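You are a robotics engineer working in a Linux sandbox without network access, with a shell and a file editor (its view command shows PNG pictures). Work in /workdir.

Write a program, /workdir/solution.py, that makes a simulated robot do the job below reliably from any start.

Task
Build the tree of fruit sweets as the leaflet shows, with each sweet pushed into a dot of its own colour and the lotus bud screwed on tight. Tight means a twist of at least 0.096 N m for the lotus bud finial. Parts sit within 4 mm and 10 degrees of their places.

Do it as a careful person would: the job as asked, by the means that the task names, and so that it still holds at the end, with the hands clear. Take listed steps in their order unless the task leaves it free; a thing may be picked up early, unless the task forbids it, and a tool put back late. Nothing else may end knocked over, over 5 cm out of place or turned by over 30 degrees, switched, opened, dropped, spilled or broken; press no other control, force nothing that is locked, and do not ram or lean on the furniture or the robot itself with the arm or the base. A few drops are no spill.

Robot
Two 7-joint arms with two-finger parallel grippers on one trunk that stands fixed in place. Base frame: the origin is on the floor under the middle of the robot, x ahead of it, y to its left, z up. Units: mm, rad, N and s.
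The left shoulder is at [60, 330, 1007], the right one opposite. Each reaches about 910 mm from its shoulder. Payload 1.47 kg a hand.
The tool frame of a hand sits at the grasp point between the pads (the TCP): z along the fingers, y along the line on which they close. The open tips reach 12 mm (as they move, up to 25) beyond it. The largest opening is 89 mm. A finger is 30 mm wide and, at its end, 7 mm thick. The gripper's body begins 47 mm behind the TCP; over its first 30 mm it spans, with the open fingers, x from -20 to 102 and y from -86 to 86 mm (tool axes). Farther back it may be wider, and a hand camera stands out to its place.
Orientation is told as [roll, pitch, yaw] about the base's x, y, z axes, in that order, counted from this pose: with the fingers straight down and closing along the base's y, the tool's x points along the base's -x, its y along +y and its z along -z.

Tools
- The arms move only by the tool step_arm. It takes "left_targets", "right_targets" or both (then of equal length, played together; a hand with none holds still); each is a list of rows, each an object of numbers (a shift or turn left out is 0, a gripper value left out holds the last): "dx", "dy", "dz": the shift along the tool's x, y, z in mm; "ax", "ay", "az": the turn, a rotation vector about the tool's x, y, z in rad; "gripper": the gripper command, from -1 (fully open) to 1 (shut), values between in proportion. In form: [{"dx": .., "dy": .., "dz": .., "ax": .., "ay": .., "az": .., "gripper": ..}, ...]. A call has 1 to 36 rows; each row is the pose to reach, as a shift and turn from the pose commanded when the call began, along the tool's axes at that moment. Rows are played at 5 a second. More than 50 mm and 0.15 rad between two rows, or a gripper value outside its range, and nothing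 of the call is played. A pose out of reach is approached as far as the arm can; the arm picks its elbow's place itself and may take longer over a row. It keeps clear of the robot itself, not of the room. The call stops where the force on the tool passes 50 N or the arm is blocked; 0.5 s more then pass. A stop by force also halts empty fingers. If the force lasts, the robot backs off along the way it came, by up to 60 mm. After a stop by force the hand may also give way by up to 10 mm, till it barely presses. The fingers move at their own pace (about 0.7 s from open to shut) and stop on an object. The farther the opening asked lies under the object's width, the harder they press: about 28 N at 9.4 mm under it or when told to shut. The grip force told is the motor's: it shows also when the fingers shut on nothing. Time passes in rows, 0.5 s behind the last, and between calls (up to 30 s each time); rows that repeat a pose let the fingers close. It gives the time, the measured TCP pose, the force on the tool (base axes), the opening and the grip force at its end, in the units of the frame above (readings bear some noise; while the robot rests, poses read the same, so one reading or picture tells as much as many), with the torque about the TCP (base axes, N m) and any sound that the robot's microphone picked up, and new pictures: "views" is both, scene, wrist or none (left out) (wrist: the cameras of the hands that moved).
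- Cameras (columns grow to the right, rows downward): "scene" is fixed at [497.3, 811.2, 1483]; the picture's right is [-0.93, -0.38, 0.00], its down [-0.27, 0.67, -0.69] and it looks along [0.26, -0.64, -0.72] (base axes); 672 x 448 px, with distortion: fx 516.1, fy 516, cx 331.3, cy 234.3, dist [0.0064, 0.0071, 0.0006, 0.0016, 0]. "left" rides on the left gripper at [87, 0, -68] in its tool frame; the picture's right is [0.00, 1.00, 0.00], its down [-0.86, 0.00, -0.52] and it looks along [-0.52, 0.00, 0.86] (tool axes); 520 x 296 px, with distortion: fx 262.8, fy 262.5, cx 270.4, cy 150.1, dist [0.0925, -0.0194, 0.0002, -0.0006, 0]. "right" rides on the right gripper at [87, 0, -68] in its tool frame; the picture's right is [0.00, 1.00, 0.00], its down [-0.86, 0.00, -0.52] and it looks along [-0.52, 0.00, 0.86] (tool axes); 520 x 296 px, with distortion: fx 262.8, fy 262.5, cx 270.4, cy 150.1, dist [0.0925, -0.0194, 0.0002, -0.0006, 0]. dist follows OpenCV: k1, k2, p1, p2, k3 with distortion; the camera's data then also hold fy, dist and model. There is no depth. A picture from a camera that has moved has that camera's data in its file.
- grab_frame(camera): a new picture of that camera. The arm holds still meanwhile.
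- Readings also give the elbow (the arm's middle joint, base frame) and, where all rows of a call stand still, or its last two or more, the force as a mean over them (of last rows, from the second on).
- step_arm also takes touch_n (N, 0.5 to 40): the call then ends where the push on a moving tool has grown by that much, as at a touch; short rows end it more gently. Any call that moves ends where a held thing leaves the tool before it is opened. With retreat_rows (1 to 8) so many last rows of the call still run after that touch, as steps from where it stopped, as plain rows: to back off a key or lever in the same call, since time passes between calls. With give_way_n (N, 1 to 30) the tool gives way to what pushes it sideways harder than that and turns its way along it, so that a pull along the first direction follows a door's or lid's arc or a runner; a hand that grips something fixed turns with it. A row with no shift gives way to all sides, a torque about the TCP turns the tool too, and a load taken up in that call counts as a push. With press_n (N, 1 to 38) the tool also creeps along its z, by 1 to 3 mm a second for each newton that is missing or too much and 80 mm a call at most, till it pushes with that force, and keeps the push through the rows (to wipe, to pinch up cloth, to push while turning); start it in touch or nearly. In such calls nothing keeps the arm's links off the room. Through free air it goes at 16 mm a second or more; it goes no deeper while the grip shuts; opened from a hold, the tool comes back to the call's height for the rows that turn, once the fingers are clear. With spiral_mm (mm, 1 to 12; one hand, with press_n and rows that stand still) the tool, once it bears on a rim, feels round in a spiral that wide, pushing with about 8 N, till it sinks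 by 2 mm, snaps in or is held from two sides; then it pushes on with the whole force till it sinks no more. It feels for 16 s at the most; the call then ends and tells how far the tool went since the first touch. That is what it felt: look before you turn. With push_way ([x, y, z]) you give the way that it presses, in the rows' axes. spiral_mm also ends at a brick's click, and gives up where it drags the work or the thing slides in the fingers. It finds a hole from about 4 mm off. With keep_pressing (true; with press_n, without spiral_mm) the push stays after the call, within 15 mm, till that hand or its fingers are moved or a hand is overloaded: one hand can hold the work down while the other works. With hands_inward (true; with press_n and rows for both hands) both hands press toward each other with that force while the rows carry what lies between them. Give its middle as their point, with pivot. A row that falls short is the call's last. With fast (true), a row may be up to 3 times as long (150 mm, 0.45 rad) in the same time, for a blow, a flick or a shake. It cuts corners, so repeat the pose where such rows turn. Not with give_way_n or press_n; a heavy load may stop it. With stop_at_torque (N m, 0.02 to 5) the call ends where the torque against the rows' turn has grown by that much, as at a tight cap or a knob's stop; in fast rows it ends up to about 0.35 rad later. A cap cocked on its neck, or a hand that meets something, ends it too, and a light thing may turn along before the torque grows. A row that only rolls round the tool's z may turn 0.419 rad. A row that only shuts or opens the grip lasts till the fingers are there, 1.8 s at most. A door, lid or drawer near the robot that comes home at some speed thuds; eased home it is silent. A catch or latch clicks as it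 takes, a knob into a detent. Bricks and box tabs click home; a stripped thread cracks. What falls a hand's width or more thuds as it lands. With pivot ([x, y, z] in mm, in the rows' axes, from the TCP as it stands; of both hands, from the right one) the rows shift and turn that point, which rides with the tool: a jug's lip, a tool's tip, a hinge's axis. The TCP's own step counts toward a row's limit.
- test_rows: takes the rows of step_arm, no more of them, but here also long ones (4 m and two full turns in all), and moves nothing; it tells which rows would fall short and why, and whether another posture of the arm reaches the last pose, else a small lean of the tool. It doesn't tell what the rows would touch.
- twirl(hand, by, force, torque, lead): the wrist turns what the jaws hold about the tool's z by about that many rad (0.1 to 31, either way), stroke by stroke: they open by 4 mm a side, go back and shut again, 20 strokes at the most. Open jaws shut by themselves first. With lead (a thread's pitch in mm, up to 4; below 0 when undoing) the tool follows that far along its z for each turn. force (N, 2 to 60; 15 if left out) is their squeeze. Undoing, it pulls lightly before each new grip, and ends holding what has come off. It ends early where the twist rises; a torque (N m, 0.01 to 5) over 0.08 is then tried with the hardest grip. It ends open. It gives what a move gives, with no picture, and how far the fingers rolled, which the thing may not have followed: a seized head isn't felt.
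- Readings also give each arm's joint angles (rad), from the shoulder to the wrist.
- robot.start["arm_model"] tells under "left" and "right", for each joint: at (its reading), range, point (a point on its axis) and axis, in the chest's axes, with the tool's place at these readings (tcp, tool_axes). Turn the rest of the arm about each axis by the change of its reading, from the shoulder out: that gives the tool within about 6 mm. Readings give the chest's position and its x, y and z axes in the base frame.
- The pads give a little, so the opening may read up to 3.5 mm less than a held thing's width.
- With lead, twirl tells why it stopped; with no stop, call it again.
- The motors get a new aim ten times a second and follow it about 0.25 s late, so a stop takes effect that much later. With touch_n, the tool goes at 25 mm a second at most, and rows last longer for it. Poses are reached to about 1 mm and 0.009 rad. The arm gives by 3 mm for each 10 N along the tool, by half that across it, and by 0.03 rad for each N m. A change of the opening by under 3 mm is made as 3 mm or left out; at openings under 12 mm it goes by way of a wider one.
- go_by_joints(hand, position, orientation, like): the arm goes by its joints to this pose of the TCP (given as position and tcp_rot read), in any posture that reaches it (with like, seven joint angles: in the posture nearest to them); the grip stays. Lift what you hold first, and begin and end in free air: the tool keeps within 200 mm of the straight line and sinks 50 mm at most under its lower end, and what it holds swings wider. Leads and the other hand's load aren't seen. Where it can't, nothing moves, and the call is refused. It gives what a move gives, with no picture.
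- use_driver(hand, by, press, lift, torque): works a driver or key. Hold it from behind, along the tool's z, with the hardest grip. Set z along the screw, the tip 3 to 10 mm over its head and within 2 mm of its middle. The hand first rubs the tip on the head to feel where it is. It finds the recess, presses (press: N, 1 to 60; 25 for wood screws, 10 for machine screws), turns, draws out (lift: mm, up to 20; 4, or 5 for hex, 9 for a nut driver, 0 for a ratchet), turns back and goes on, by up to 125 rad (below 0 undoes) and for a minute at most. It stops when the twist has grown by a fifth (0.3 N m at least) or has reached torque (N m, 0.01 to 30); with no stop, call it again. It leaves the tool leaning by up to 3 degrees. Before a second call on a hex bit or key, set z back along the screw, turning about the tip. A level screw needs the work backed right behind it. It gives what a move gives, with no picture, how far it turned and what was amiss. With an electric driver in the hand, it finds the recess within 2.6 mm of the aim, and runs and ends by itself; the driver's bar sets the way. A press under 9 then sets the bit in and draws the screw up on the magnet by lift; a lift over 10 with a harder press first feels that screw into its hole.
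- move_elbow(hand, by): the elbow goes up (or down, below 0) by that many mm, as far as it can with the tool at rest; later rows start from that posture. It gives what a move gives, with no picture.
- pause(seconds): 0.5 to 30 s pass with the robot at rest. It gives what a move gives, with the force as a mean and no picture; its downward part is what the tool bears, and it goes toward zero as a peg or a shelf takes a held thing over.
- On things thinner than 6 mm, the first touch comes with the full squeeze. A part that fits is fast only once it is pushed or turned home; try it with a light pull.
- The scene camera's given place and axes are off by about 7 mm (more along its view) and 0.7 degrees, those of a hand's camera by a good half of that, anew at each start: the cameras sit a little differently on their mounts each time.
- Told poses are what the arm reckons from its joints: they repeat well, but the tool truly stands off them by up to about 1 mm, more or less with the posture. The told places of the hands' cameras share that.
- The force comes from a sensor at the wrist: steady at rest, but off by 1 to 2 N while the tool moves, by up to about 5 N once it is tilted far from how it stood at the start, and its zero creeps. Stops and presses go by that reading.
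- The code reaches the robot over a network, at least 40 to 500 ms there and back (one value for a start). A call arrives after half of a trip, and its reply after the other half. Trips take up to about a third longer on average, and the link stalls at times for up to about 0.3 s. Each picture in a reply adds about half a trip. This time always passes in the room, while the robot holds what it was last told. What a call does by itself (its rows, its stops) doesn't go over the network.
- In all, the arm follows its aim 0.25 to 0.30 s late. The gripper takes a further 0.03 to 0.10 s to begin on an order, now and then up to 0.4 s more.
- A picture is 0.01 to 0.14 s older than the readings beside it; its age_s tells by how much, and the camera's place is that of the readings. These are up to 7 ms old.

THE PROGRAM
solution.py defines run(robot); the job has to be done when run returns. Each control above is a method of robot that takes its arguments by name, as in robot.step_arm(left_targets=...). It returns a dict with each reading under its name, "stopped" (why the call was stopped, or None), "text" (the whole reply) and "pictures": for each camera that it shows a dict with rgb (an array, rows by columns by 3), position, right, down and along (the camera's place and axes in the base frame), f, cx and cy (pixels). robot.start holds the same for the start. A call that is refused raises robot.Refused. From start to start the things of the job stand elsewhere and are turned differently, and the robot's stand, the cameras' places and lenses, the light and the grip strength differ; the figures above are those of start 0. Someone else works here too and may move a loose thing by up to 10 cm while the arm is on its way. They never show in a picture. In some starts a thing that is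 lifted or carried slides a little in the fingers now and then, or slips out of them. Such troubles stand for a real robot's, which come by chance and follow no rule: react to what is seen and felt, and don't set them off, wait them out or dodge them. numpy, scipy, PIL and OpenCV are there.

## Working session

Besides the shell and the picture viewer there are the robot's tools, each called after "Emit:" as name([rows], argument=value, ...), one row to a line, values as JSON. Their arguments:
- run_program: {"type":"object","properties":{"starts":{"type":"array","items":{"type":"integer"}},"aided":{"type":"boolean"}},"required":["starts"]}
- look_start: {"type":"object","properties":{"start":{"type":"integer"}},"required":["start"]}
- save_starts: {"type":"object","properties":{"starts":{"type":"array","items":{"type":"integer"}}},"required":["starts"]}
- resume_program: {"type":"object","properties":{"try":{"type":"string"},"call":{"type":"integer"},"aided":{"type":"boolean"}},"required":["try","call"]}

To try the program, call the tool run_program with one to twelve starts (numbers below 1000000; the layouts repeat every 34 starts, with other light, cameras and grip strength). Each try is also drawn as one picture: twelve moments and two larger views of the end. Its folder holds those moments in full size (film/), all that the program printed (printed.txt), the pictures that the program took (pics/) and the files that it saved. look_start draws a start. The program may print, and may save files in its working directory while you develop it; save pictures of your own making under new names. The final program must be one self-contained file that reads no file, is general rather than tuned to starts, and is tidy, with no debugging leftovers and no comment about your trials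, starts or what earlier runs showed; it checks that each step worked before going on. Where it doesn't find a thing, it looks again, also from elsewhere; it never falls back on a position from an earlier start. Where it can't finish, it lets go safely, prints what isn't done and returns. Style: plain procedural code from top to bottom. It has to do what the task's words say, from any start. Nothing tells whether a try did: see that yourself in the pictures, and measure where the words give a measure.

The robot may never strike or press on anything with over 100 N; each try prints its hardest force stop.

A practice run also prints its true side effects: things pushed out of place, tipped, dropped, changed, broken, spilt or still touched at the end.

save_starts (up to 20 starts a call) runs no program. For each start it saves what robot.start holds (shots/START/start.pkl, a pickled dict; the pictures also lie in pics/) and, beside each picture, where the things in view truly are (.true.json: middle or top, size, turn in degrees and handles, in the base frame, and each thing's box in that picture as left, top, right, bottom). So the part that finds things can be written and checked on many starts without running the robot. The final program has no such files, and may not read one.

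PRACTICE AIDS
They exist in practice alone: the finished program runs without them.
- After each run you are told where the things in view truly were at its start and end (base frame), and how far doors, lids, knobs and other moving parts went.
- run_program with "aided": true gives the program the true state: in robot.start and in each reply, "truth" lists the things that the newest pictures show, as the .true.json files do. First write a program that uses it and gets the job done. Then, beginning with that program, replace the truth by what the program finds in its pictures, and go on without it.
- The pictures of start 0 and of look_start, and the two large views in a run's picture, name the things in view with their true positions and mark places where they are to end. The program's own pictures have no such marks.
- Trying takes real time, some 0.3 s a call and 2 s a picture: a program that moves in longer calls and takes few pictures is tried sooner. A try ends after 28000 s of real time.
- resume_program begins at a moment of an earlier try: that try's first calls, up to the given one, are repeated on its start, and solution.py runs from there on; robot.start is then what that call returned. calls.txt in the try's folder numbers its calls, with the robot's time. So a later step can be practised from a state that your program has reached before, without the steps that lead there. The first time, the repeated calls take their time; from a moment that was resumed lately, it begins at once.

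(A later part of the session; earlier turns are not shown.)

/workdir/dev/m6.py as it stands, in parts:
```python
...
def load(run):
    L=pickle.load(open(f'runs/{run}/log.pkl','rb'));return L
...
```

```bash
cd /workdir; cat src/job.py; cat dev/wrap.py dev/build.py
```

```text
from motion import *
#--
LEVELS = {name: TABLE + PLATE_HEIGHT + POST * index for index, name in enumerate(TIERS)}
GOOD_MATCH = 0.6


def spot_thing(job, view, name):
    """Score and rough pose of a thing anywhere in a view."""
    pattern, turns = pattern_of(job, name)
    known = job.things.get(name, np.array([0, 0, TABLE, 0]))
    allowed = None
    if name == 'bud':
        prints = footprints(job, ['bud'])
        allowed = lambda grid: np.float32(room_at(grid, prints) > 8)
    score, pose = best_match(view, pattern, known[2], turns, allowed)
    if pose is not None and name != 'block':
        pose[3] = known[3] + (wrap(pose[3] - known[3], THIRD) if name in TIERS else 0)
    return score, pose


def note_pose(job, name, pose):
    """Takes a thing's new pose; the parts of the tree move together."""
    old = job.things[name].copy()
    for part in job.tree if name in job.tree else [name]:
        job.things[part] = job.things[part] + (pose - old) * [1, 1, 0, 1]


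def vantage_views(job, near=None):
    """Views from on high, one after the other: of a place first, if one is given, then of the whole table."""
    spots = [np.array([720.0, y, 1020.0]) for y in (300, -80, 80, 520, -280)]
    for spot in spots if near is None else [np.array([*near[:2], 930.0])] + spots:
        hand = HANDS[int(spot[1] < 40)]
        for turn, tilt, back in ((0.0, 0.5, 0), (1.2 * np.sign(-SHOULDERS[hand][1]), 0.0, 50)):
            if not job.holding:
                heading = bearing(hand, spot) + turn
                travel(job, hand, within_reach(hand, spot - (85 - back) * heading_vector(heading), heading, tilt), opening=89)
                yield look(job, hand)
    yield look(job, 'scene')


def search(job, name, views=()):
    """Finds a thing wherever it stands, in these views or else in new ones."""
    found = [(*spot_thing(job, view, name), view) for view in views]
    fresh = vantage_views(job)
    while max((score for score, _, _ in found), default=0) < GOOD_MATCH:
        view = next(fresh, None)
        if view is None:
            raise Stuck(f'the {name} is nowhere to be seen')
        found.append((*spot_thing(job, view, name), view))
    _, pose, view = max(found, key=lambda match: match[0] + 0.15 * (match[2].picture['rgb'].shape[0] < 400))
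    job.things.setdefault(name, pose)
    note_pose(job, name, pose)
    return view


def see_closely(job, hand, name):
    """Measures a thing from where the hand is; True if it stands where it was thought to."""
    view, old = look(job, hand), job.things[name].copy()
    job.view = view
    marks = len(marks_of(job, name))
    pose, agreed = measure(job, view, name, old)
    if agreed < min(2, marks):
        score, rough = spot_thing(job, view, name)
        if score > 0.35:
            pose, agreed = measure(job, view, name, rough)
        if agreed < min(2, marks):
            search(job, name, [view])
            return False
    note_pose(job, name, pose)
    return distance(pose, old) < 10 and abs(wrap(pose[3] - old[3])) < 0.1


def survey(job):
    """Finds every part and tells the sweets by their colours."""
    views = [make_view(picture, job.mounts[name], job.whites[name]) for name, picture in job.robot.start['pictures'].items()]
    for hand in HANDS:
        park(job, hand)
    for name in ('pedestal', *TIERS, 'block', 'bud'):
        search(job, name, views)
    for view in itertools.chain(views, vantage_views(job, job.things['block'])):
        score, pose = spot_thing(job, view, 'block')
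        votes = sweet_colours(view, pose)
        ranked = np.sort(votes)
        if (np.bincount(votes.argmax(1), minlength=len(SWEETS)) == 3).all() and (ranked[:, -1] > 0.15 + 1.5 * ranked[:, -2]).all():
            job.things['block'] = pose
            job.sweets = {('block', index): list(SWEETS)[kind] for index, kind in enumerate(votes.argmax(1))}
            return
    raise Stuck('the sweets in the block cannot be told apart')


def calibrate(job, hand):
    """Finds how a hand's camera sits on its mount by turning the hand over the large tier's dots."""
    name = 'large tier'
    for attempt in range(3):
        centre = job.things[name][:3]
        position = within_reach(hand, centre + 150 * UP - 25 * heading_vector(bearing(hand, centre)), 0.0, 0.0)[0]
        pictures = []
        for turn in (2.4, 1.2, 0.0, -1.2):
            travel(job, hand, (position, bearing(hand, position) + turn * (1 if hand == 'right' else -1), 0.0), opening=89)
            pictures.append(look(job, hand).picture)
        seen = []
        for picture, part in itertools.product(pictures, TIERS):
            view = make_view(picture, job.mounts[hand], job.whites[hand])
            score, pose = spot_thing(job, view, part)
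            if score > 0.3 and distance(pose, job.things[part]) < 45:
                pose = measure(job, view, part, pose)[0]
                seen += [(picture, part, point, pixel) for point, pixel in sightings(job, view, part, pose, 4)]
        parts = sorted({part for _, part, _, _ in seen})

        def unpack(x):
            return x[:6] * [5, 5, 5, 0.008, 0.008, 0.008], {
                part: job.things[part] + np.insert(x[6 + 3 * k:9 + 3 * k], 2, 0) * [40, 40, 0, 0.5] for k, part in enumerate(parts)}

        def errors(x):
            mount, poses = unpack(x)
            views = {id(picture): camera(picture, mount) for picture in pictures}
            return np.r_[np.ravel([project(views[id(picture)], place(point, poses[part])) - pixel
                                   for picture, part, point, pixel in seen]), 0.4 * x]

        fit = least_squares(errors, np.zeros(6 + 3 * len(parts)), loss='soft_l1', f_scale=0.6)
        good = np.hypot(*fit.fun[:2 * len(seen)].reshape(-1, 2).T) < 2
        if len({id(mark[0]) for mark, fits in zip(seen, good) if fits}) >= 3 and good.sum() >= 9 and good.mean() > 0.85:
            job.mounts[hand], poses = unpack(fit.x)
            for part, pose in poses.items():
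                note_pose(job, part, pose)
            return
        search(job, name, [make_view(pictures[-1], job.mounts[hand], job.whites[hand])])
    raise Stuck(f'the {hand} camera cannot be calibrated')


def hover(job, plan, foot, heading):
    travel(job, plan.hand, raised(tool_at(plan.grasp, foot, heading, plan.tilt), plan.grasp.hover), opening=plan.grasp.opening)


def holds(job, plan):
    return -4.5 < opening_of(job, plan.hand) - plan.grasp.width < 2.5


def take(job, plan, foot):
    """Lowers the open fingers round a thing and shuts them; if they do not get it, they open and rise again."""
    stop = tool_at(plan.grasp, foot, plan.pick, plan.tilt)
    if lower(job, plan.hand, stop, plan.grasp.hover - 22, 5) < 2.5:
        grip(job, plan.hand, 0)
        if holds(job, plan):
            job.holding = plan
            return True
    let_go(job, plan)
    return False


def let_go(job, plan):
    grip(job, plan.hand, plan.grasp.opening)
    job.holding = None
    go(job, plan.hand, within_reach(plan.hand, *raised(aim_of(job, plan.hand), plan.grasp.hover)), step=25)


def approach(job, name, make_plan, foot_of):
    """Brings the open hand over a thing, planning anew whenever it turns out to stand elsewhere."""
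    for attempt in range(6):
        plan = make_plan()
        if plan.cost == np.inf:
            search(job, name)
            plan = make_plan()
            if plan.cost == np.inf:
                raise Stuck(f'no hand can get at the {name}')
        hover(job, plan, foot_of(), plan.pick)
        if see_closely(job, plan.hand, name):
            return plan
    raise Stuck(f'the {name} cannot be made out from close by')


def move_aside(job, name, site):
    """Stands the small tier or the bud out of the tree's way."""
    for attempt in range(3):
        berth = choose_berth(job, name, site)
        plan = approach(job, name, lambda: plan_move(['left'], part_grasp(name), job.things[name], berth, solids(job, [name])),
                        lambda: job.things[name])
        if take(job, plan, job.things[name]):
            pose = job.things.pop(name)
            stop = tool_at(plan.grasp, berth, plan.put, plan.tilt)
            travel(job, plan.hand, raised(stop, 15), hanging=25)
            lower(job, plan.hand, raised(stop, -1), 16, 6)
            job.things[name] = np.r_[berth, pose[3] + plan.put - plan.pick]
            let_go(job, plan)
            see_closely(job, plan.hand, name)
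            if distance(job.things[name], berth) < 20:
                return
    raise Stuck(f'the {name} cannot be moved out of the way')


def see_pedestal(job, hand):
    """Measures the pedestal and the turn of its peg; True if it stands as was thought."""
    there = see_closely(job, hand, 'pedestal')
    pose = job.things['pedestal']
    turn, clear = peg_turn(job.view, pose)
    change = wrap(turn - pose[3], THIRD)
    if there and clear > 0.25:
        pose[3] += change
    return there and clear > 0.25 and abs(change) < 0.12


def stand_pedestal(job):
    """Step 1: the pedestal goes to where both arms can work on it."""
    grasp = part_grasp('pedestal')
    for attempt in range(8):
        site = choose_site(job)
        for name, need in BERTHS.items():
            if distance(site, job.things[name]) < need - 6:
                move_aside(job, name, site)
        pose = job.things['pedestal']
        picks = pose[3] + np.pi / 6 + np.arange(-6, 7) * np.pi / 3
        plan = plan_move(['left'], grasp, pose, site, solids(job, ['pedestal']), picks=picks)
        if plan.cost == np.inf:
            raise Stuck('the pedestal is out of reach')
        hover(job, plan, pose, plan.pick)
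        if not see_pedestal(job, 'left'):
            continue
        pose = job.things['pedestal']
        if distance(pose, site) < 14:
            job.tree = ['pedestal']
            return
        plan.pick = pose[3] + np.pi / 6 + np.pi / 3 * round((plan.pick - pose[3] - np.pi / 6) * 3 / np.pi)
        corner, _ = choose_route(job, site)
        if take(job, plan, pose):
            way = [tool_at(grasp, foot + 8 * UP, heading, plan.tilt)
                   for foot, heading in ((pose[:3], plan.pick), (corner, (plan.pick + plan.put) / 2), (site, plan.put))]
            go(job, 'left', way[0], step=3) and go(job, 'left', *way[1:], step=14)
            position, heading, tilt = aim_of(job, 'left')
            foot = position - tool_at(grasp, np.zeros(3), heading, tilt)[0]
            job.things['pedestal'] = np.array([*foot[:2], TABLE, pose[3] + heading - plan.pick])
            if holds(job, plan):
                go(job, 'left', tool_at(grasp, job.things['pedestal'], heading, tilt), step=3)
            let_go(job, plan)
    raise Stuck('the pedestal does not get to its place')


def settle(job, plan, foot, heading, travel_in, tries):
    """Lowers the held thing until it is home; where it bears on a rim, it tries the places and turns beside it."""
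    hand, grasp = plan.hand, plan.grasp
    for ahead, aside, turn in tries:
        stop = tool_at(grasp, foot[:3] + ahead * heading_vector(heading) + aside * heading_vector(heading + np.pi / 2),
                       heading + turn, plan.tilt)
        go(job, hand, raised(stop, travel_in + 4), step=15)
        for push in range(3):
            short = lower(job, hand, raised(stop, -2.5), travel_in + 6, 6) - 2.5
            if not holds(job, plan):
                return False
            if short < 1.8:
                return True
            if short > travel_in - 5:
                break
            sideways = force_on(job, hand) * [1, 1, 0]
            stop = (stop[0] + np.clip(0.3 * sideways, -1.5, 1.5), *stop[1:])
            go(job, hand, raised(stop, short + 1.5))
        go(job, hand, raised(aim_of(job, hand), travel_in + 4 - short), step=6)
    return False


def stack_tier(job, name):
    """Steps 2, 4 and 6: a tier goes onto the three-sided peg at the top of the tree."""
    below, grasp = job.tree[-1], part_grasp(name)

    def make_plan():
        seat = np.array([*job.things[below][:2], LEVELS[name]])
        return plan_move(HANDS if below != 'pedestal' else ['left'], grasp, job.things[name], seat, solids(job, [name]),
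                         turn=wrap(job.things[below][3] - job.things[name][3], THIRD))

    for attempt in range(4):
        plan = approach(job, name, make_plan, lambda: job.things[name])
        if not take(job, plan, job.things[name]):
            continue
        source, top = job.things.pop(name), job.things[below]
        heading = plan.put + wrap(top[3] - source[3] - plan.put + plan.pick, THIRD)
        seat = np.array([*top[:2], LEVELS[name], source[3] + heading - plan.pick])
        go(job, plan.hand, raised(aim_of(job, plan.hand), 12), step=6)
        look(job, plan.hand)
        travel(job, plan.hand, raised(tool_at(grasp, seat, heading, plan.tilt), 30), hanging=25)
        look(job, plan.hand)
        tries = [(0, 0, 0), (0, 0, 0.1), (0, 0, -0.1), (2, 0, 0), (-2, 0, 0), (0, 2, 0), (0, -2, 0)]
        if holds(job, plan) and settle(job, plan, seat, heading, PEG, tries):
            job.things[name] = seat
            job.tree.append(name)
            let_go(job, plan)
            if see_closely(job, plan.hand, name):
                return
        raise Stuck(f'the {name} does not go onto its peg')
    raise Stuck(f'the {name} cannot be picked up')


def plan_sweet(job, dot):
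    """The best way to bring any sweet of the dot's colour to it."""
    colour = TIERS[dot[0]].dots[dot[1]]
    plans = []
    for hole in [spot for spot, its in job.sweets.items() if its == colour and spot[0] == 'block']:
        plans.append(plan_move(HANDS, sweet_grasp(colour), position_of(job, hole), position_of(job, dot), solids(job, [hole])))
        plans[-1].hole = hole
    return min(plans, key=lambda plan: plan.cost)


def plant_sweet(job, dot):
    name, colour = dot[0], TIERS[dot[0]].dots[dot[1]]
    for attempt in range(4):
        plans = []
        plan = approach(job, 'block', lambda: plans.append(plan_sweet(job, dot)) or plans[-1], lambda: position_of(job, plans[-1].hole))
        if not take(job, plan, position_of(job, plan.hole)):
            continue
        del job.sweets[plan.hole]
        look(job, plan.hand)
        go(job, plan.hand, raised(aim_of(job, plan.hand), PIN + 6), step=7)
        stop = tool_at(plan.grasp, position_of(job, dot), plan.put, plan.tilt)
        if holds(job, plan):
            travel(job, plan.hand, raised(stop, plan.grasp.hover + 10), hanging=PIN + 4)
        if not holds(job, plan):
            print('DROPPED', colour)
            look(job, plan.hand); look(job, 'scene')
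            job.holding = None
            for spot in (aim_of(job, plan.hand)[0], job.things[name]):
                for turn, tilt, back in ((0, 0.5, 85), (1.2, 0, 35)):
                    heading = bearing(plan.hand, spot) + turn
                    travel(job, plan.hand, within_reach(plan.hand, np.r_[spot[:2], 1000] - back * heading_vector(heading), heading, tilt), opening=89)
                    look(job, plan.hand)
            return
        see_closely(job, plan.hand, name)
        tries = [(0, 0, 0), (3, 0, 0), (-3, 0, 0), (0, 3, 0), (0, -3, 0), (6, 0, 0), (-6, 0, 0)]
        if settle(job, plan, position_of(job, dot), plan.put, PIN, tries):
            job.sweets[dot] = colour
            let_go(job, plan)
            look(job, plan.hand)
            return
        look(job, plan.hand); look(job, 'scene')
        print('NOT IN', colour)
        let_go(job, plan)
        look(job, plan.hand)
        return
    raise Stuck(f'no {SWEETS[colour].name} can be picked up')


def fill_tier(job, name):
    """Steps 3, 5 and 7: a sweet goes into each dot of its colour, first those that the left hand reaches best."""
    dots = [(name, index) for index in range(len(TIERS[name].dots))]
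    for dot in sorted(dots, key=lambda dot: -distance(position_of(job, dot), SHOULDERS['right'])):
        plant_sweet(job, dot)


def screw_bud(job):
    """Step 8: the bud goes onto the stud and is turned tight."""
    grasp, name = part_grasp('bud'), 'small tier'
    seat_of = lambda: job.things[name][:3] + (POST + 6.7) * UP
    for attempt in range(4):
        plan = approach(job, 'bud', lambda: plan_move(['left'], grasp, job.things['bud'], seat_of(), solids(job, ['bud'])), lambda: job.things['bud'])
        if not take(job, plan, job.things['bud']):
            continue
        job.things.pop('bud')
        look(job, 'left')
        travel(job, 'left', raised(tool_at(grasp, seat_of(), plan.put, plan.tilt), 40), hanging=10)
        see_closely(job, 'left', name)
        tries = [(0, 0, 0), (2, 0, 0), (-2, 0, 0), (0, 2, 0), (0, -2, 0)]
        ok = holds(job, plan) and settle(job, plan, seat_of(), plan.put, 6, tries)
        look(job, 'left')
        let_go(job, plan)
        look(job, 'left')
        break
    top = seat_of() + 27 * UP
    for attempt in range(12):
        heading = bearing('left', top)
        go(job, 'left', (top + 30 * UP, heading, 0.0), opening=44) if attempt == 0 else None
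        go(job, 'left', (top - min(attempt, 6) * UP, heading, 0.0), step=10)
        job.reply = job.robot.twirl(hand='left', by=6.3, force=20, torque=0.15, lead=1.0)
        job.aims['left'] = tool_pose(job, 'left')
        print(job.reply['text'][-160:])
        if job.reply['stopped']:
            break
    go(job, 'left', raised(aim_of(job, 'left'), 50), opening=60)
    look(job, 'left')
    park(job, 'left')
    look(job, 'scene')


def run(robot):
    job = SimpleNamespace(robot=robot, reply=robot.start, things={}, sweets={}, tree=[], holding=None, working=None,
                          mounts={name: np.zeros(6) for name in robot.start['pictures']},
                          whites={name: table_white(picture) for name, picture in robot.start['pictures'].items()})
    job.aims = {hand: tool_pose(job, hand) for hand in HANDS}
    try:
        survey(job)
        calibrate(job, 'left')
        stand_pedestal(job)
        for name in TIERS:
            stack_tier(job, name)
            if name == 'large tier':
                calibrate(job, 'right')
            fill_tier(job, name)
        screw_bud(job)
    except Stuck as trouble:
        print('Not done:', trouble)


# ---- development wrapper
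import pickle, time, traceback, copy
np.set_printoptions(suppress=True, precision=1, linewidth=220)
LOG = []
DEV = SimpleNamespace(job=None, t0=time.time(), n=0)
def _truth(r):
    return r.get('truth') or []
class Spy:
    def __init__(s, robot): s.r = robot; s.start = robot.start; s.Refused = robot.Refused; LOG.append(('start', {}, robot.start, None))
    def __getattr__(s, name):
        def call(**kw):
            r = getattr(s.r, name)(**kw); DEV.n += 1; j = DEV.job
            st = None if j is None else copy.deepcopy(dict(things=j.things, sweets=j.sweets, mounts=j.mounts, tree=j.tree, holding=j.holding, whites=j.whites))
            LOG.append((name, kw, r, st))
            if name != 'grab_frame':
                h = kw.get('hand') or ('left' if 'left_targets' in kw else 'right')
                rows = kw.get(h + '_targets', [])
                print(f"  #{DEV.n} {r['time']:.1f} {h[0]} {len(rows)}", np.array(r[h + '_position']), np.degrees(r[h + '_tcp_rot']), 'F', r[h + '_force'], 'T', r[h + '_ft_torque'][2], 'w', r[h + '_gripper_width'], r[h + '_grasp_force'], 'touch' if 'touch_n' in kw else '', r['stopped'] or '', *[l for l in r['text'].split('\n') if l.startswith(('sound', 'heard', 'micro', 'note'))])
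            else:
                print(f"  #{DEV.n} look", kw['camera'], *[f"[{t['name']} {t['centre']} yaw {t['yaw']} tilt {t['tilt']} foot {t['foot_top_z'][0]}]" for t in _truth(r) if t['tilt'] > 1 or j is not None and j.holding is not None and np.linalg.norm(np.array(t['centre']) - tool_pose(j, j.holding.hand)[0]) < 36])
            return r
        return call
def _trace(name, after=None):
    f = globals()[name]
    def g(job, *a, **k):
        DEV.job = job
        print(f'> {name}', *[x for x in a if isinstance(x, (str, tuple))], f'real {time.time() - DEV.t0:.0f}')
        out = f(job, *a, **k)
        if after: after(job, out, *a)
        return out
    globals()[name] = g
def _cmp(job, name):
    T = _truth(LOG[-1][2]); p = job.things.get(name)
    if p is None: return ''
    if name == 'block':
        e = [np.array(min(T, key=lambda t: distance(t['centre'], position_of(job, s)))['centre'][:2]) - position_of(job, s)[:2] for s in job.sweets if s[0] == 'block' and T]
        e = [x for x in e if np.hypot(*x) < 15]
        return f'{p[:3]} {np.degrees(p[3]):.1f} err {-np.mean(e, 0) if e else None}'
    t = [t for t in T if name.split()[0] in t['name']]
    return f'{p[:3]} {np.degrees(p[3]):.1f}' + (f" err {p[:2] - t[0]['centre'][:2]} {(np.degrees(p[3]) - t[0]['yaw'] - 30) % 120 - 60:.1f} foot {t[0]['foot_top_z'][0]}" if t else '')
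for _n in ('survey', 'stand_pedestal', 'stack_tier', 'plant_sweet', 'screw_bud', 'move_aside'): _trace(_n)
_trace('calibrate', lambda job, out, hand: print('  mount', job.mounts[hand] * [1, 1, 1, 1e3, 1e3, 1e3]))
_trace('see_closely', lambda job, out, hand, name: print('  =', out, _cmp(job, name)))
_trace('see_pedestal', lambda job, out, hand: print('  =', out, _cmp(job, 'pedestal')))
_trace('search', lambda job, out, name, *a: print('  =', job.things[name]))
_trace('settle', lambda job, out, plan, *a: print('  =', out, plan.hand, f'tilt {np.degrees(plan.tilt):.0f}'))
_run = run
def run(robot):
    try: _run(Spy(robot))
    except Exception: traceback.print_exc(file=__import__('sys').stdout)
    finally:
        print('real', time.time() - DEV.t0); pickle.dump(LOG, open('log.pkl', 'wb'))
import sys,os
parts=[open('/workdir/src/vision.py').read().rstrip('\n')]
for n in('find','plan','motion','job'):
    parts.append(open(f'/workdir/src/{n}.py').read().split('#--\n',1)[1].rstrip('\n'))
s='\n\n\n'.join(parts)+'\n'
for f in sys.argv[1:]: s+=open(f'/workdir/dev/{f}.py').read()
open('/workdir/solution.py','w').write(s);compile(s,'solution.py','exec')
```

View /workdir/start0/pics/000_scene.png

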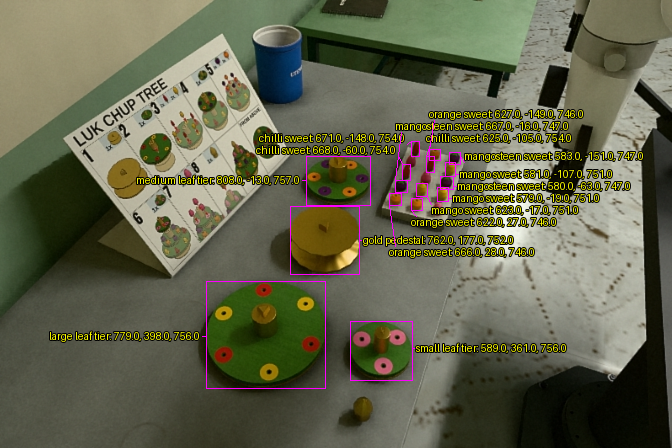

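```bash
cd /workdir; ls runs; ls runs/011_start0 runs/011_start0/film | head -40; cat dev/tr.py dev/lp.py dev/base.py; python - <<'E'
import pickle
L=pickle.load(open('runs/010_start14/log.pkl','rb'))
for t in L[0][2]['truth']: print(t)
E
```

```text
003_start8
004_start0
005_start0
006_start0
007_start0
008_start0
009_start0
010_start1
010_start14
010_start5
010_start9
011_start0
011_start1
011_start10
011_start11
011_start2
011_start3
011_start4
011_start5
011_start6
011_start7
011_start8
011_start9
runs/011_start0:
calls.txt
film
film.png
log.pkl
pics
printed.txt
solution.py

runs/011_start0/film:
00_0s.png
01_14s.png
02_21s.png
03_35s.png
04_48s.png
05_60s.png
06_67s.png
07_79s.png
08_92s.png
09_105s.png
10_112s.png
11_119s.png
# in-hand pose of held things over time, and jumps of things not held
import pickle,sys,numpy as np
sys.path[:0]=['src']
from job import *
np.set_printoptions(suppress=True,precision=1,linewidth=220)
for run in sys.argv[1:]:
    L=pickle.load(open(f'runs/{run}/log.pkl','rb')); print('==',run)
    last={}; cur=None; reply=L[0][2]
    for i,(n,kw,r,st) in enumerate(L):
        if 'left_position' in r: reply=r
        if 'heard' in r['text'] or 'left the tool' in r['text']: print('  ',i,[l for l in r['text'].split('\n') if 'heard' in l or 'left the' in l])
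        T=r.get('truth') or []
        if n not in('grab_frame','start'): continue
        hold=st and st['holding']
        for t in T:
            c=np.array(t['centre'])
            if hold:
                p,ax=tool_pose(SimpleNamespace(reply=reply),hold.hand)
                rel=(c-p)@ax
                if np.linalg.norm(rel)<34 and abs(rel[1])<9:
                    key=(hold.pick,hold.put,t['name'])
                    yaw=t['yaw']-np.degrees(np.arctan2(ax[0,1],-ax[1,1]))
                    if cur and cur[0]==key:
                        d=rel-cur[1]
                        if np.linalg.norm(d)>1.8 or abs(t['tilt']-cur[2])>2 or abs((yaw-cur[3]+180)%360-180)>3: print('   slide',i,t['name'],cur[1],rel,cur[2],t['tilt'],round((yaw-cur[3]+180)%360-180))
                    cur=(key,rel,t['tilt'],yaw); last.pop(t['name'],None); continue
            if 'sweet' in t['name']: continue
            if t['name'] in last and np.linalg.norm(c-last[t['name']])>4: print('   moved',i,t['name'],last[t['name']],c,t['yaw'])
            last[t['name']]=c
# usage: lp.py out scale cols run:i,j,k ...
import pickle,sys,numpy as np,cv2
out,scale,cols=sys.argv[1],float(sys.argv[2]),int(sys.argv[3]); ims=[]
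for a in sys.argv[4:]:
    run,idx=a.split(':'); L=pickle.load(open(f'/workdir/runs/{run}/log.pkl','rb'))
    for i in map(int,idx.split(',')):
        for c,p in L[i][2]['pictures'].items():
            im=cv2.resize(p['rgb'][...,::-1],None,fx=scale*520/p['rgb'].shape[1],fy=scale*296/p['rgb'].shape[0],interpolation=cv2.INTER_CUBIC).copy()
            cv2.putText(im,f'{run} {i} {c}',(3,12),0,0.42,(0,255,255),1); ims.append(im)
while len(ims)%cols: ims.append(ims[0]*0)
cv2.imwrite(out,np.vstack([np.hstack(ims[k:k+cols]) for k in range(0,len(ims),cols)]))
import numpy as np, cv2, pickle, os, time
from scipy.spatial.transform import Rotation as Rot
np.set_printoptions(suppress=True,precision=2,linewidth=200)
R0=np.diag([-1.,1,-1])
LOG=[]
PI=np.pi
class S: pass
def rot(yaw=0.,tilt=0.):
    return Rot.from_euler('z',yaw).as_matrix()@Rot.from_euler('y',-tilt).as_matrix()@R0
def pose(r,h):
    return np.array(r[h+'_position'],float),Rot.from_euler('xyz',r[h+'_tcp_rot']).as_matrix()@R0
def begin(robot):
    S.robot=robot; note(robot.start,'start'); S.cmd={h:pose(robot.start,h) for h in('left','right')}
def note(r,tag=''):
    S.last=r; LOG.append((tag,r)); return r
def rows_to(h,p,R,step=45.,turn=0.14,grip=None,n=None):
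    p0,Ra=S.cmd[h]
    d=Ra.T@(np.array(p,float)-p0); w=Rot.from_matrix(Ra.T@R).as_rotvec()
    n=n or max(1,int(np.ceil(max(np.linalg.norm(d)/step,np.linalg.norm(w)/turn))))
    rows=[]
    for i in range(1,n+1):
        a=d*i/n;b=w*i/n
        row=dict(dx=a[0],dy=a[1],dz=a[2],ax=b[0],ay=b[1],az=b[2])
        row={k:float(v) for k,v in row.items()}
        if grip is not None: row['gripper']=float(grip)
        rows.append(row)
    return rows
def show(tag,h,r,p=None,R=None):
    q,Q=pose(r,h)
    extra=[l for l in r['text'].split('\n') if not l.startswith(('left_','right_','time','chest','left joints','right joints','pictures'))]
    print(f"{r['time']:.1f}",tag,h[0],q,'err',None if p is None else q-p,None if R is None else Rot.from_matrix(Q@R.T).as_rotvec()*1000,'F',r[h+'_force'],'T',r[h+'_ft_torque'],'w',r[h+'_gripper_width'],r[h+'_grasp_force'],[e[:200] for e in extra if not e.startswith('truth')])
def go(h,p=None,R=None,tag='',views='none',step=45.,grip=None,n=None,hold=0,**kw):
    p=S.cmd[h][0] if p is None else np.array(p,float); R=S.cmd[h][1] if R is None else R
    rows=rows_to(h,p,R,step=step,grip=grip,n=n); rows+=[rows[-1]]*hold
    r=note(S.robot.step_arm(**{h+'_targets':rows},views=views,**kw),tag)
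    show(tag,h,r,p,R)
    S.cmd[h]=pose(r,h) if r['stopped'] or 'press_n' in kw or 'give_way_n' in kw else (p,R)
    return r
def by(h,d,**kw): return go(h,S.cmd[h][0]+d,**kw)
def G(w): return 1-2*w/89.
def grip(h,w,tag='grip',**kw): return go(h,grip=G(w),tag=tag,**kw)
def pause(h,t=1,tag='pause'):
    r=note(S.robot.pause(seconds=t),tag); show(tag,h,r); return r
def tr(name,r=None):
    for t,x in ([(0,r)] if r else reversed(LOG)):
        o=[t for t in x.get('truth') or [] if name in t['name']]
        if o: return o
def dump():
    pickle.dump(LOG,open('log.pkl','wb'))
def near(name,p):
    o=tr(name)
    t=min(o,key=lambda t:np.linalg.norm(np.array(t['centre'])-p)); return t['name'],t['centre'],t['yaw'],t['tilt'],t['foot_top_z']
def snap(c,tag='snap'):
    r=S.robot.grab_frame(camera=c); LOG.append((tag,r)); return r
{'name': 'gold pedestal', 'centre': [709.0, 133.0, 752.0], 'size': [134.0, 134.0, 65.0], 'yaw': -109.0, 'tilt': 0, 'foot_top_z': [720.0, 785.0]}
{'name': 'large leaf tier', 'centre': [812.0, 383.0, 756.0], 'size': [200.0, 200.0, 73.0], 'yaw': -89.0, 'tilt': 0, 'foot_top_z': [720.0, 793.0]}
{'name': 'mango sweet', 'centre': [625.0, -48.0, 751.0], 'size': [22.0, 22.0, 47.0], 'yaw': -102.0, 'tilt': 0, 'foot_top_z': [728.0, 775.0]}
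{'name': 'chilli sweet', 'centre': [659.0, -100.0, 754.0], 'size': [16.0, 16.0, 53.0], 'yaw': -102.0, 'tilt': 0, 'foot_top_z': [728.0, 781.0]}
{'name': 'mango sweet', 'centre': [564.0, -125.0, 751.0], 'size': [22.0, 22.0, 47.0], 'yaw': -102.0, 'tilt': 0, 'foot_top_z': [728.0, 775.0]}
{'name': 'chilli sweet', 'centre': [607.0, -134.0, 754.0], 'size': [16.0, 16.0, 53.0], 'yaw': -102.0, 'tilt': 0, 'foot_top_z': [728.0, 781.0]}
{'name': 'mango sweet', 'centre': [582.0, -39.0, 751.0], 'size': [22.0, 22.0, 47.0], 'yaw': -102.0, 'tilt': 0, 'foot_top_z': [728.0, 775.0]}
{'name': 'chilli sweet', 'centre': [642.0, -186.0, 754.0], 'size': [16.0, 16.0, 53.0], 'yaw': -102.0, 'tilt': 0, 'foot_top_z': [728.0, 781.0]}
{'name': 'medium leaf tier', 'centre': [824.0, -47.0, 757.0], 'size': [140.0, 140.0, 73.0], 'yaw': -96.0, 'tilt': 0, 'foot_top_z': [720.0, 793.0]}
{'name': 'orange sweet', 'centre': [634.0, -5.0, 746.0], 'size': [24.0, 24.0, 37.0], 'yaw': -102.0, 'tilt': 0, 'foot_top_z': [728.0, 765.0]}
{'name': 'mangosteen sweet', 'centre': [668.0, -57.0, 747.0], 'size': [25.0, 25.0, 39.0], 'yaw': -102.0, 'tilt': 0, 'foot_top_z': [728.0, 767.0]}
{'name': 'orange sweet', 'centre': [598.0, -177.0, 746.0], 'size': [24.0, 24.0, 37.0], 'yaw': -102.0, 'tilt': 0, 'foot_top_z': [728.0, 765.0]}
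{'name': 'mangosteen sweet', 'centre': [573.0, -82.0, 747.0], 'size': [25.0, 25.0, 39.0], 'yaw': -102.0, 'tilt': 0, 'foot_top_z': [728.0, 767.0]}
{'name': 'orange sweet', 'centre': [677.0, -14.0, 746.0], 'size': [24.0, 24.0, 37.0], 'yaw': -102.0, 'tilt': 0, 'foot_top_z': [728.0, 765.0]}
{'name': 'mangosteen sweet', 'centre': [555.0, -168.0, 747.0], 'size': [25.0, 25.0, 39.0], 'yaw': -102.0, 'tilt': 0, 'foot_top_z': [728.0, 767.0]}
{'name': 'small leaf tier', 'centre': [589.0, 351.0, 756.0], 'size': [100.0, 100.0, 72.0], 'yaw': -77.0, 'tilt': 0, 'foot_top_z': [720.0, 792.0]}
```

```bash
cd /workdir; python - <<'E'
import pickle,glob,numpy as np
for f in sorted(glob.glob('runs/01[01]_*/log.pkl')):
    L=pickle.load(open(f,'rb'))
    o=[(i,[l for l in r['text'].split('\n') if 'reach' in l]) for i,(n,kw,r,st) in enumerate(L) if 'reach' in r['text'] and n!='start']
    print(f,len(L),round(L[-1][2].get('time',0)),len(o),o[:2])
L=pickle.load(open('runs/011_start0/log.pkl','rb'))
print(L[20][2]['text'][:1200])
E
tail -22 runs/011_start0/printed.txt | cut -c1-200
```

```text
runs/010_start1/log.pkl 89 160 4 [(84, ['right hand out of reach, approached as far as the arm can: row 12 (row 12: joint 1 at its end (1 is at the shoulder); short by 23.0 mm and 0.035 rad)']), (86, ['right hand out of reach, approached as far as the arm can: row 1 (row 1: joint 1 at its end (1 is at the shoulder); short by 12.0 mm and 0.017 rad)'])]
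runs/010_start14/log.pkl 72 0 0 []
runs/010_start5/log.pkl 55 0 0 []
runs/010_start9/log.pkl 150 0 18 [(122, ['right hand out of reach, approached as far as the arm can: row 10 (row 10: joint 1 at its end (1 is at the shoulder); short by 6.0 mm and 0.017 rad)']), (124, ['right hand out of reach, approached as far as the arm can: row 1 (row 1: joint 1 at its end (1 is at the shoulder); short by 6.0 mm and 0.0 rad)'])]
runs/011_start0/log.pkl 76 119 0 []
runs/011_start1/log.pkl 76 127 0 []
runs/011_start10/log.pkl 34 0 0 []
runs/011_start11/log.pkl 361 0 0 []
runs/011_start2/log.pkl 76 128 0 []
runs/011_start3/log.pkl 83 121 0 []
runs/011_start4/log.pkl 36 0 0 []
runs/011_start5/log.pkl 36 0 0 []
runs/011_start6/log.pkl 353 0 0 []
runs/011_start7/log.pkl 83 137 0 []
runs/011_start8/log.pkl 251 0 0 []
runs/011_start9/log.pkl 86 138 0 []
time: 40.9
left_position: [763.6, 176.3, 803.4]
left_tcp_rot: [0.005, 0.153, 2.862]
left_force: [0.1, 0.1, -0.1]
left_mean force: [0.21, -0.06, -1.56]
left_ft_torque: [-0.02, 0.01, 0.0]
left_gripper_width: 38.0
left_grasp_force: 0.0
left_joint angles: [0.164, 0.96, 0.079, 1.115, -0.059, 0.916, -0.044]
left_elbow: [326.0, 282.1, 1131.9]
right_position: [530.1, -500.3, 1047.0]
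right_tcp_rot: [0.0, 0.002, 2.793]
right_force: [0.1, 0.0, -0.1]
right_mean force: [0.23, -0.01, -0.02]
right_ft_torque: [0.01, 0.03, 0.01]
right_gripper_width: 88.7
right_grasp_force: 0.0
right_joint angles: [-0.288, 0.068, -0.063, 1.731, 0.003, 1.34, -0.002]
right_elbow: [127.9, -353.9, 1296.0]
left joints allow a turn about the tool's z of: [3.316, -3.491]
chest position: [0.2, -0.1, 1007.0]
chest axes: [[1.0, 0.0, 0.0], [0.0, 1.0, 0.0], [0.0, 0.0, 1.0]]
  #60 96.5 l 3 [766.  186.2 833.3] [ -0.2   9.4 171.7] F [0.0, 0.0, -0.1] T 0.01 w 38.0 0.1  
  #61 98.8 l 8 [767.  186.3 800.4] [  0.1   9.  172.2] F [-0.1, 0.1, -0.2] T 0.0 w 38.0 0.2 touch 
  #62 100.0 l 1 [766.5 184.3 800.4] [  0.2   9.  172. ] F [-0.4, -2.4, -0.3] T -0.12 w 17.3 28.0  
  #63 101.5 l 4 [764.4 187.3 800.6] [ -0.1   8.9 171.9] F [-0.3, 0.1, -13.2] T 0.0 w 17.3 28.2  
  #64 102.6 l 2 [765.5 186.1 802. ] [  0.    9.  171.9] F [-0.1, 0.2, -13.0] T 0.0 w 17.3 27.6  
  #65 105.1 l 1 [766.4 186.  801.2] [  0.    9.3 171.9] F [0.0, 0.1, 0.0] T 0.0 w 38.0 0.1  
  #66 106.6 l 4 [766.  186.  863.4] [  0.    9.2 171.9] F [-0.1, 0.2, -0.4] T 0.0 w 38.0 0.0  
  #67 107.7 l 2 [764.2 187.6 855.8] [  0.    9.2 171.9] F [-0.1, 0.2, 0.0] T 0.0 w 38.0 0.1  
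> see_pedestal left real 250
> see_closely left pedestal real 250
  #68 look left
  = True [765.9 188.2 720. ] 21.9 err [ 0.9 -0.8] -0.1 foot 720.0
  = True [765.9 188.2 720. ] 23.0 err [ 0.9 -0.8] 1.0 foot 720.0
  #69 109.5 l 3 [767.  188.3 833.1] [  0.    9.2 173.1] F [0.0, -0.2, 0.0] T 0.01 w 38.0 0.0  
  #70 111.8 l 8 [766.2 188.1 800.2] [  0.    9.2 173.1] F [0.0, 0.1, -0.1] T 0.0 w 38.0 0.0 touch 
  #71 113.1 l 1 [766.1 186.4 800.1] [  0.1   9.2 172.8] F [-0.1, -2.2, 0.0] T -0.13 w 17.3 27.8  
  #72 114.6 l 4 [765.2 189.9 800.9] [  0.    8.8 173.2] F [0.3, 0.5, -12.7] T -0.01 w 17.3 28.2  
  #73 115.7 l 2 [766.2 188.5 802.9] [  0.    9.  173.1] F [0.1, 0.2, -13.0] T 0.0 w 17.3 27.5  
  #74 117.5 l 1 [766.4 188.6 803.2] [  0.1   9.  173.1] F [0.0, 0.3, -0.3] T 0.0 w 38.0 0.0  
  #75 119.0 l 4 [766.8 188.1 863.7] [  0.2   9.  173.1] F [0.1, 0.3, -0.3] T 0.0 w 38.0 0.1  
Not done: the pedestal does not get to its place
real 276.70841932296753
```

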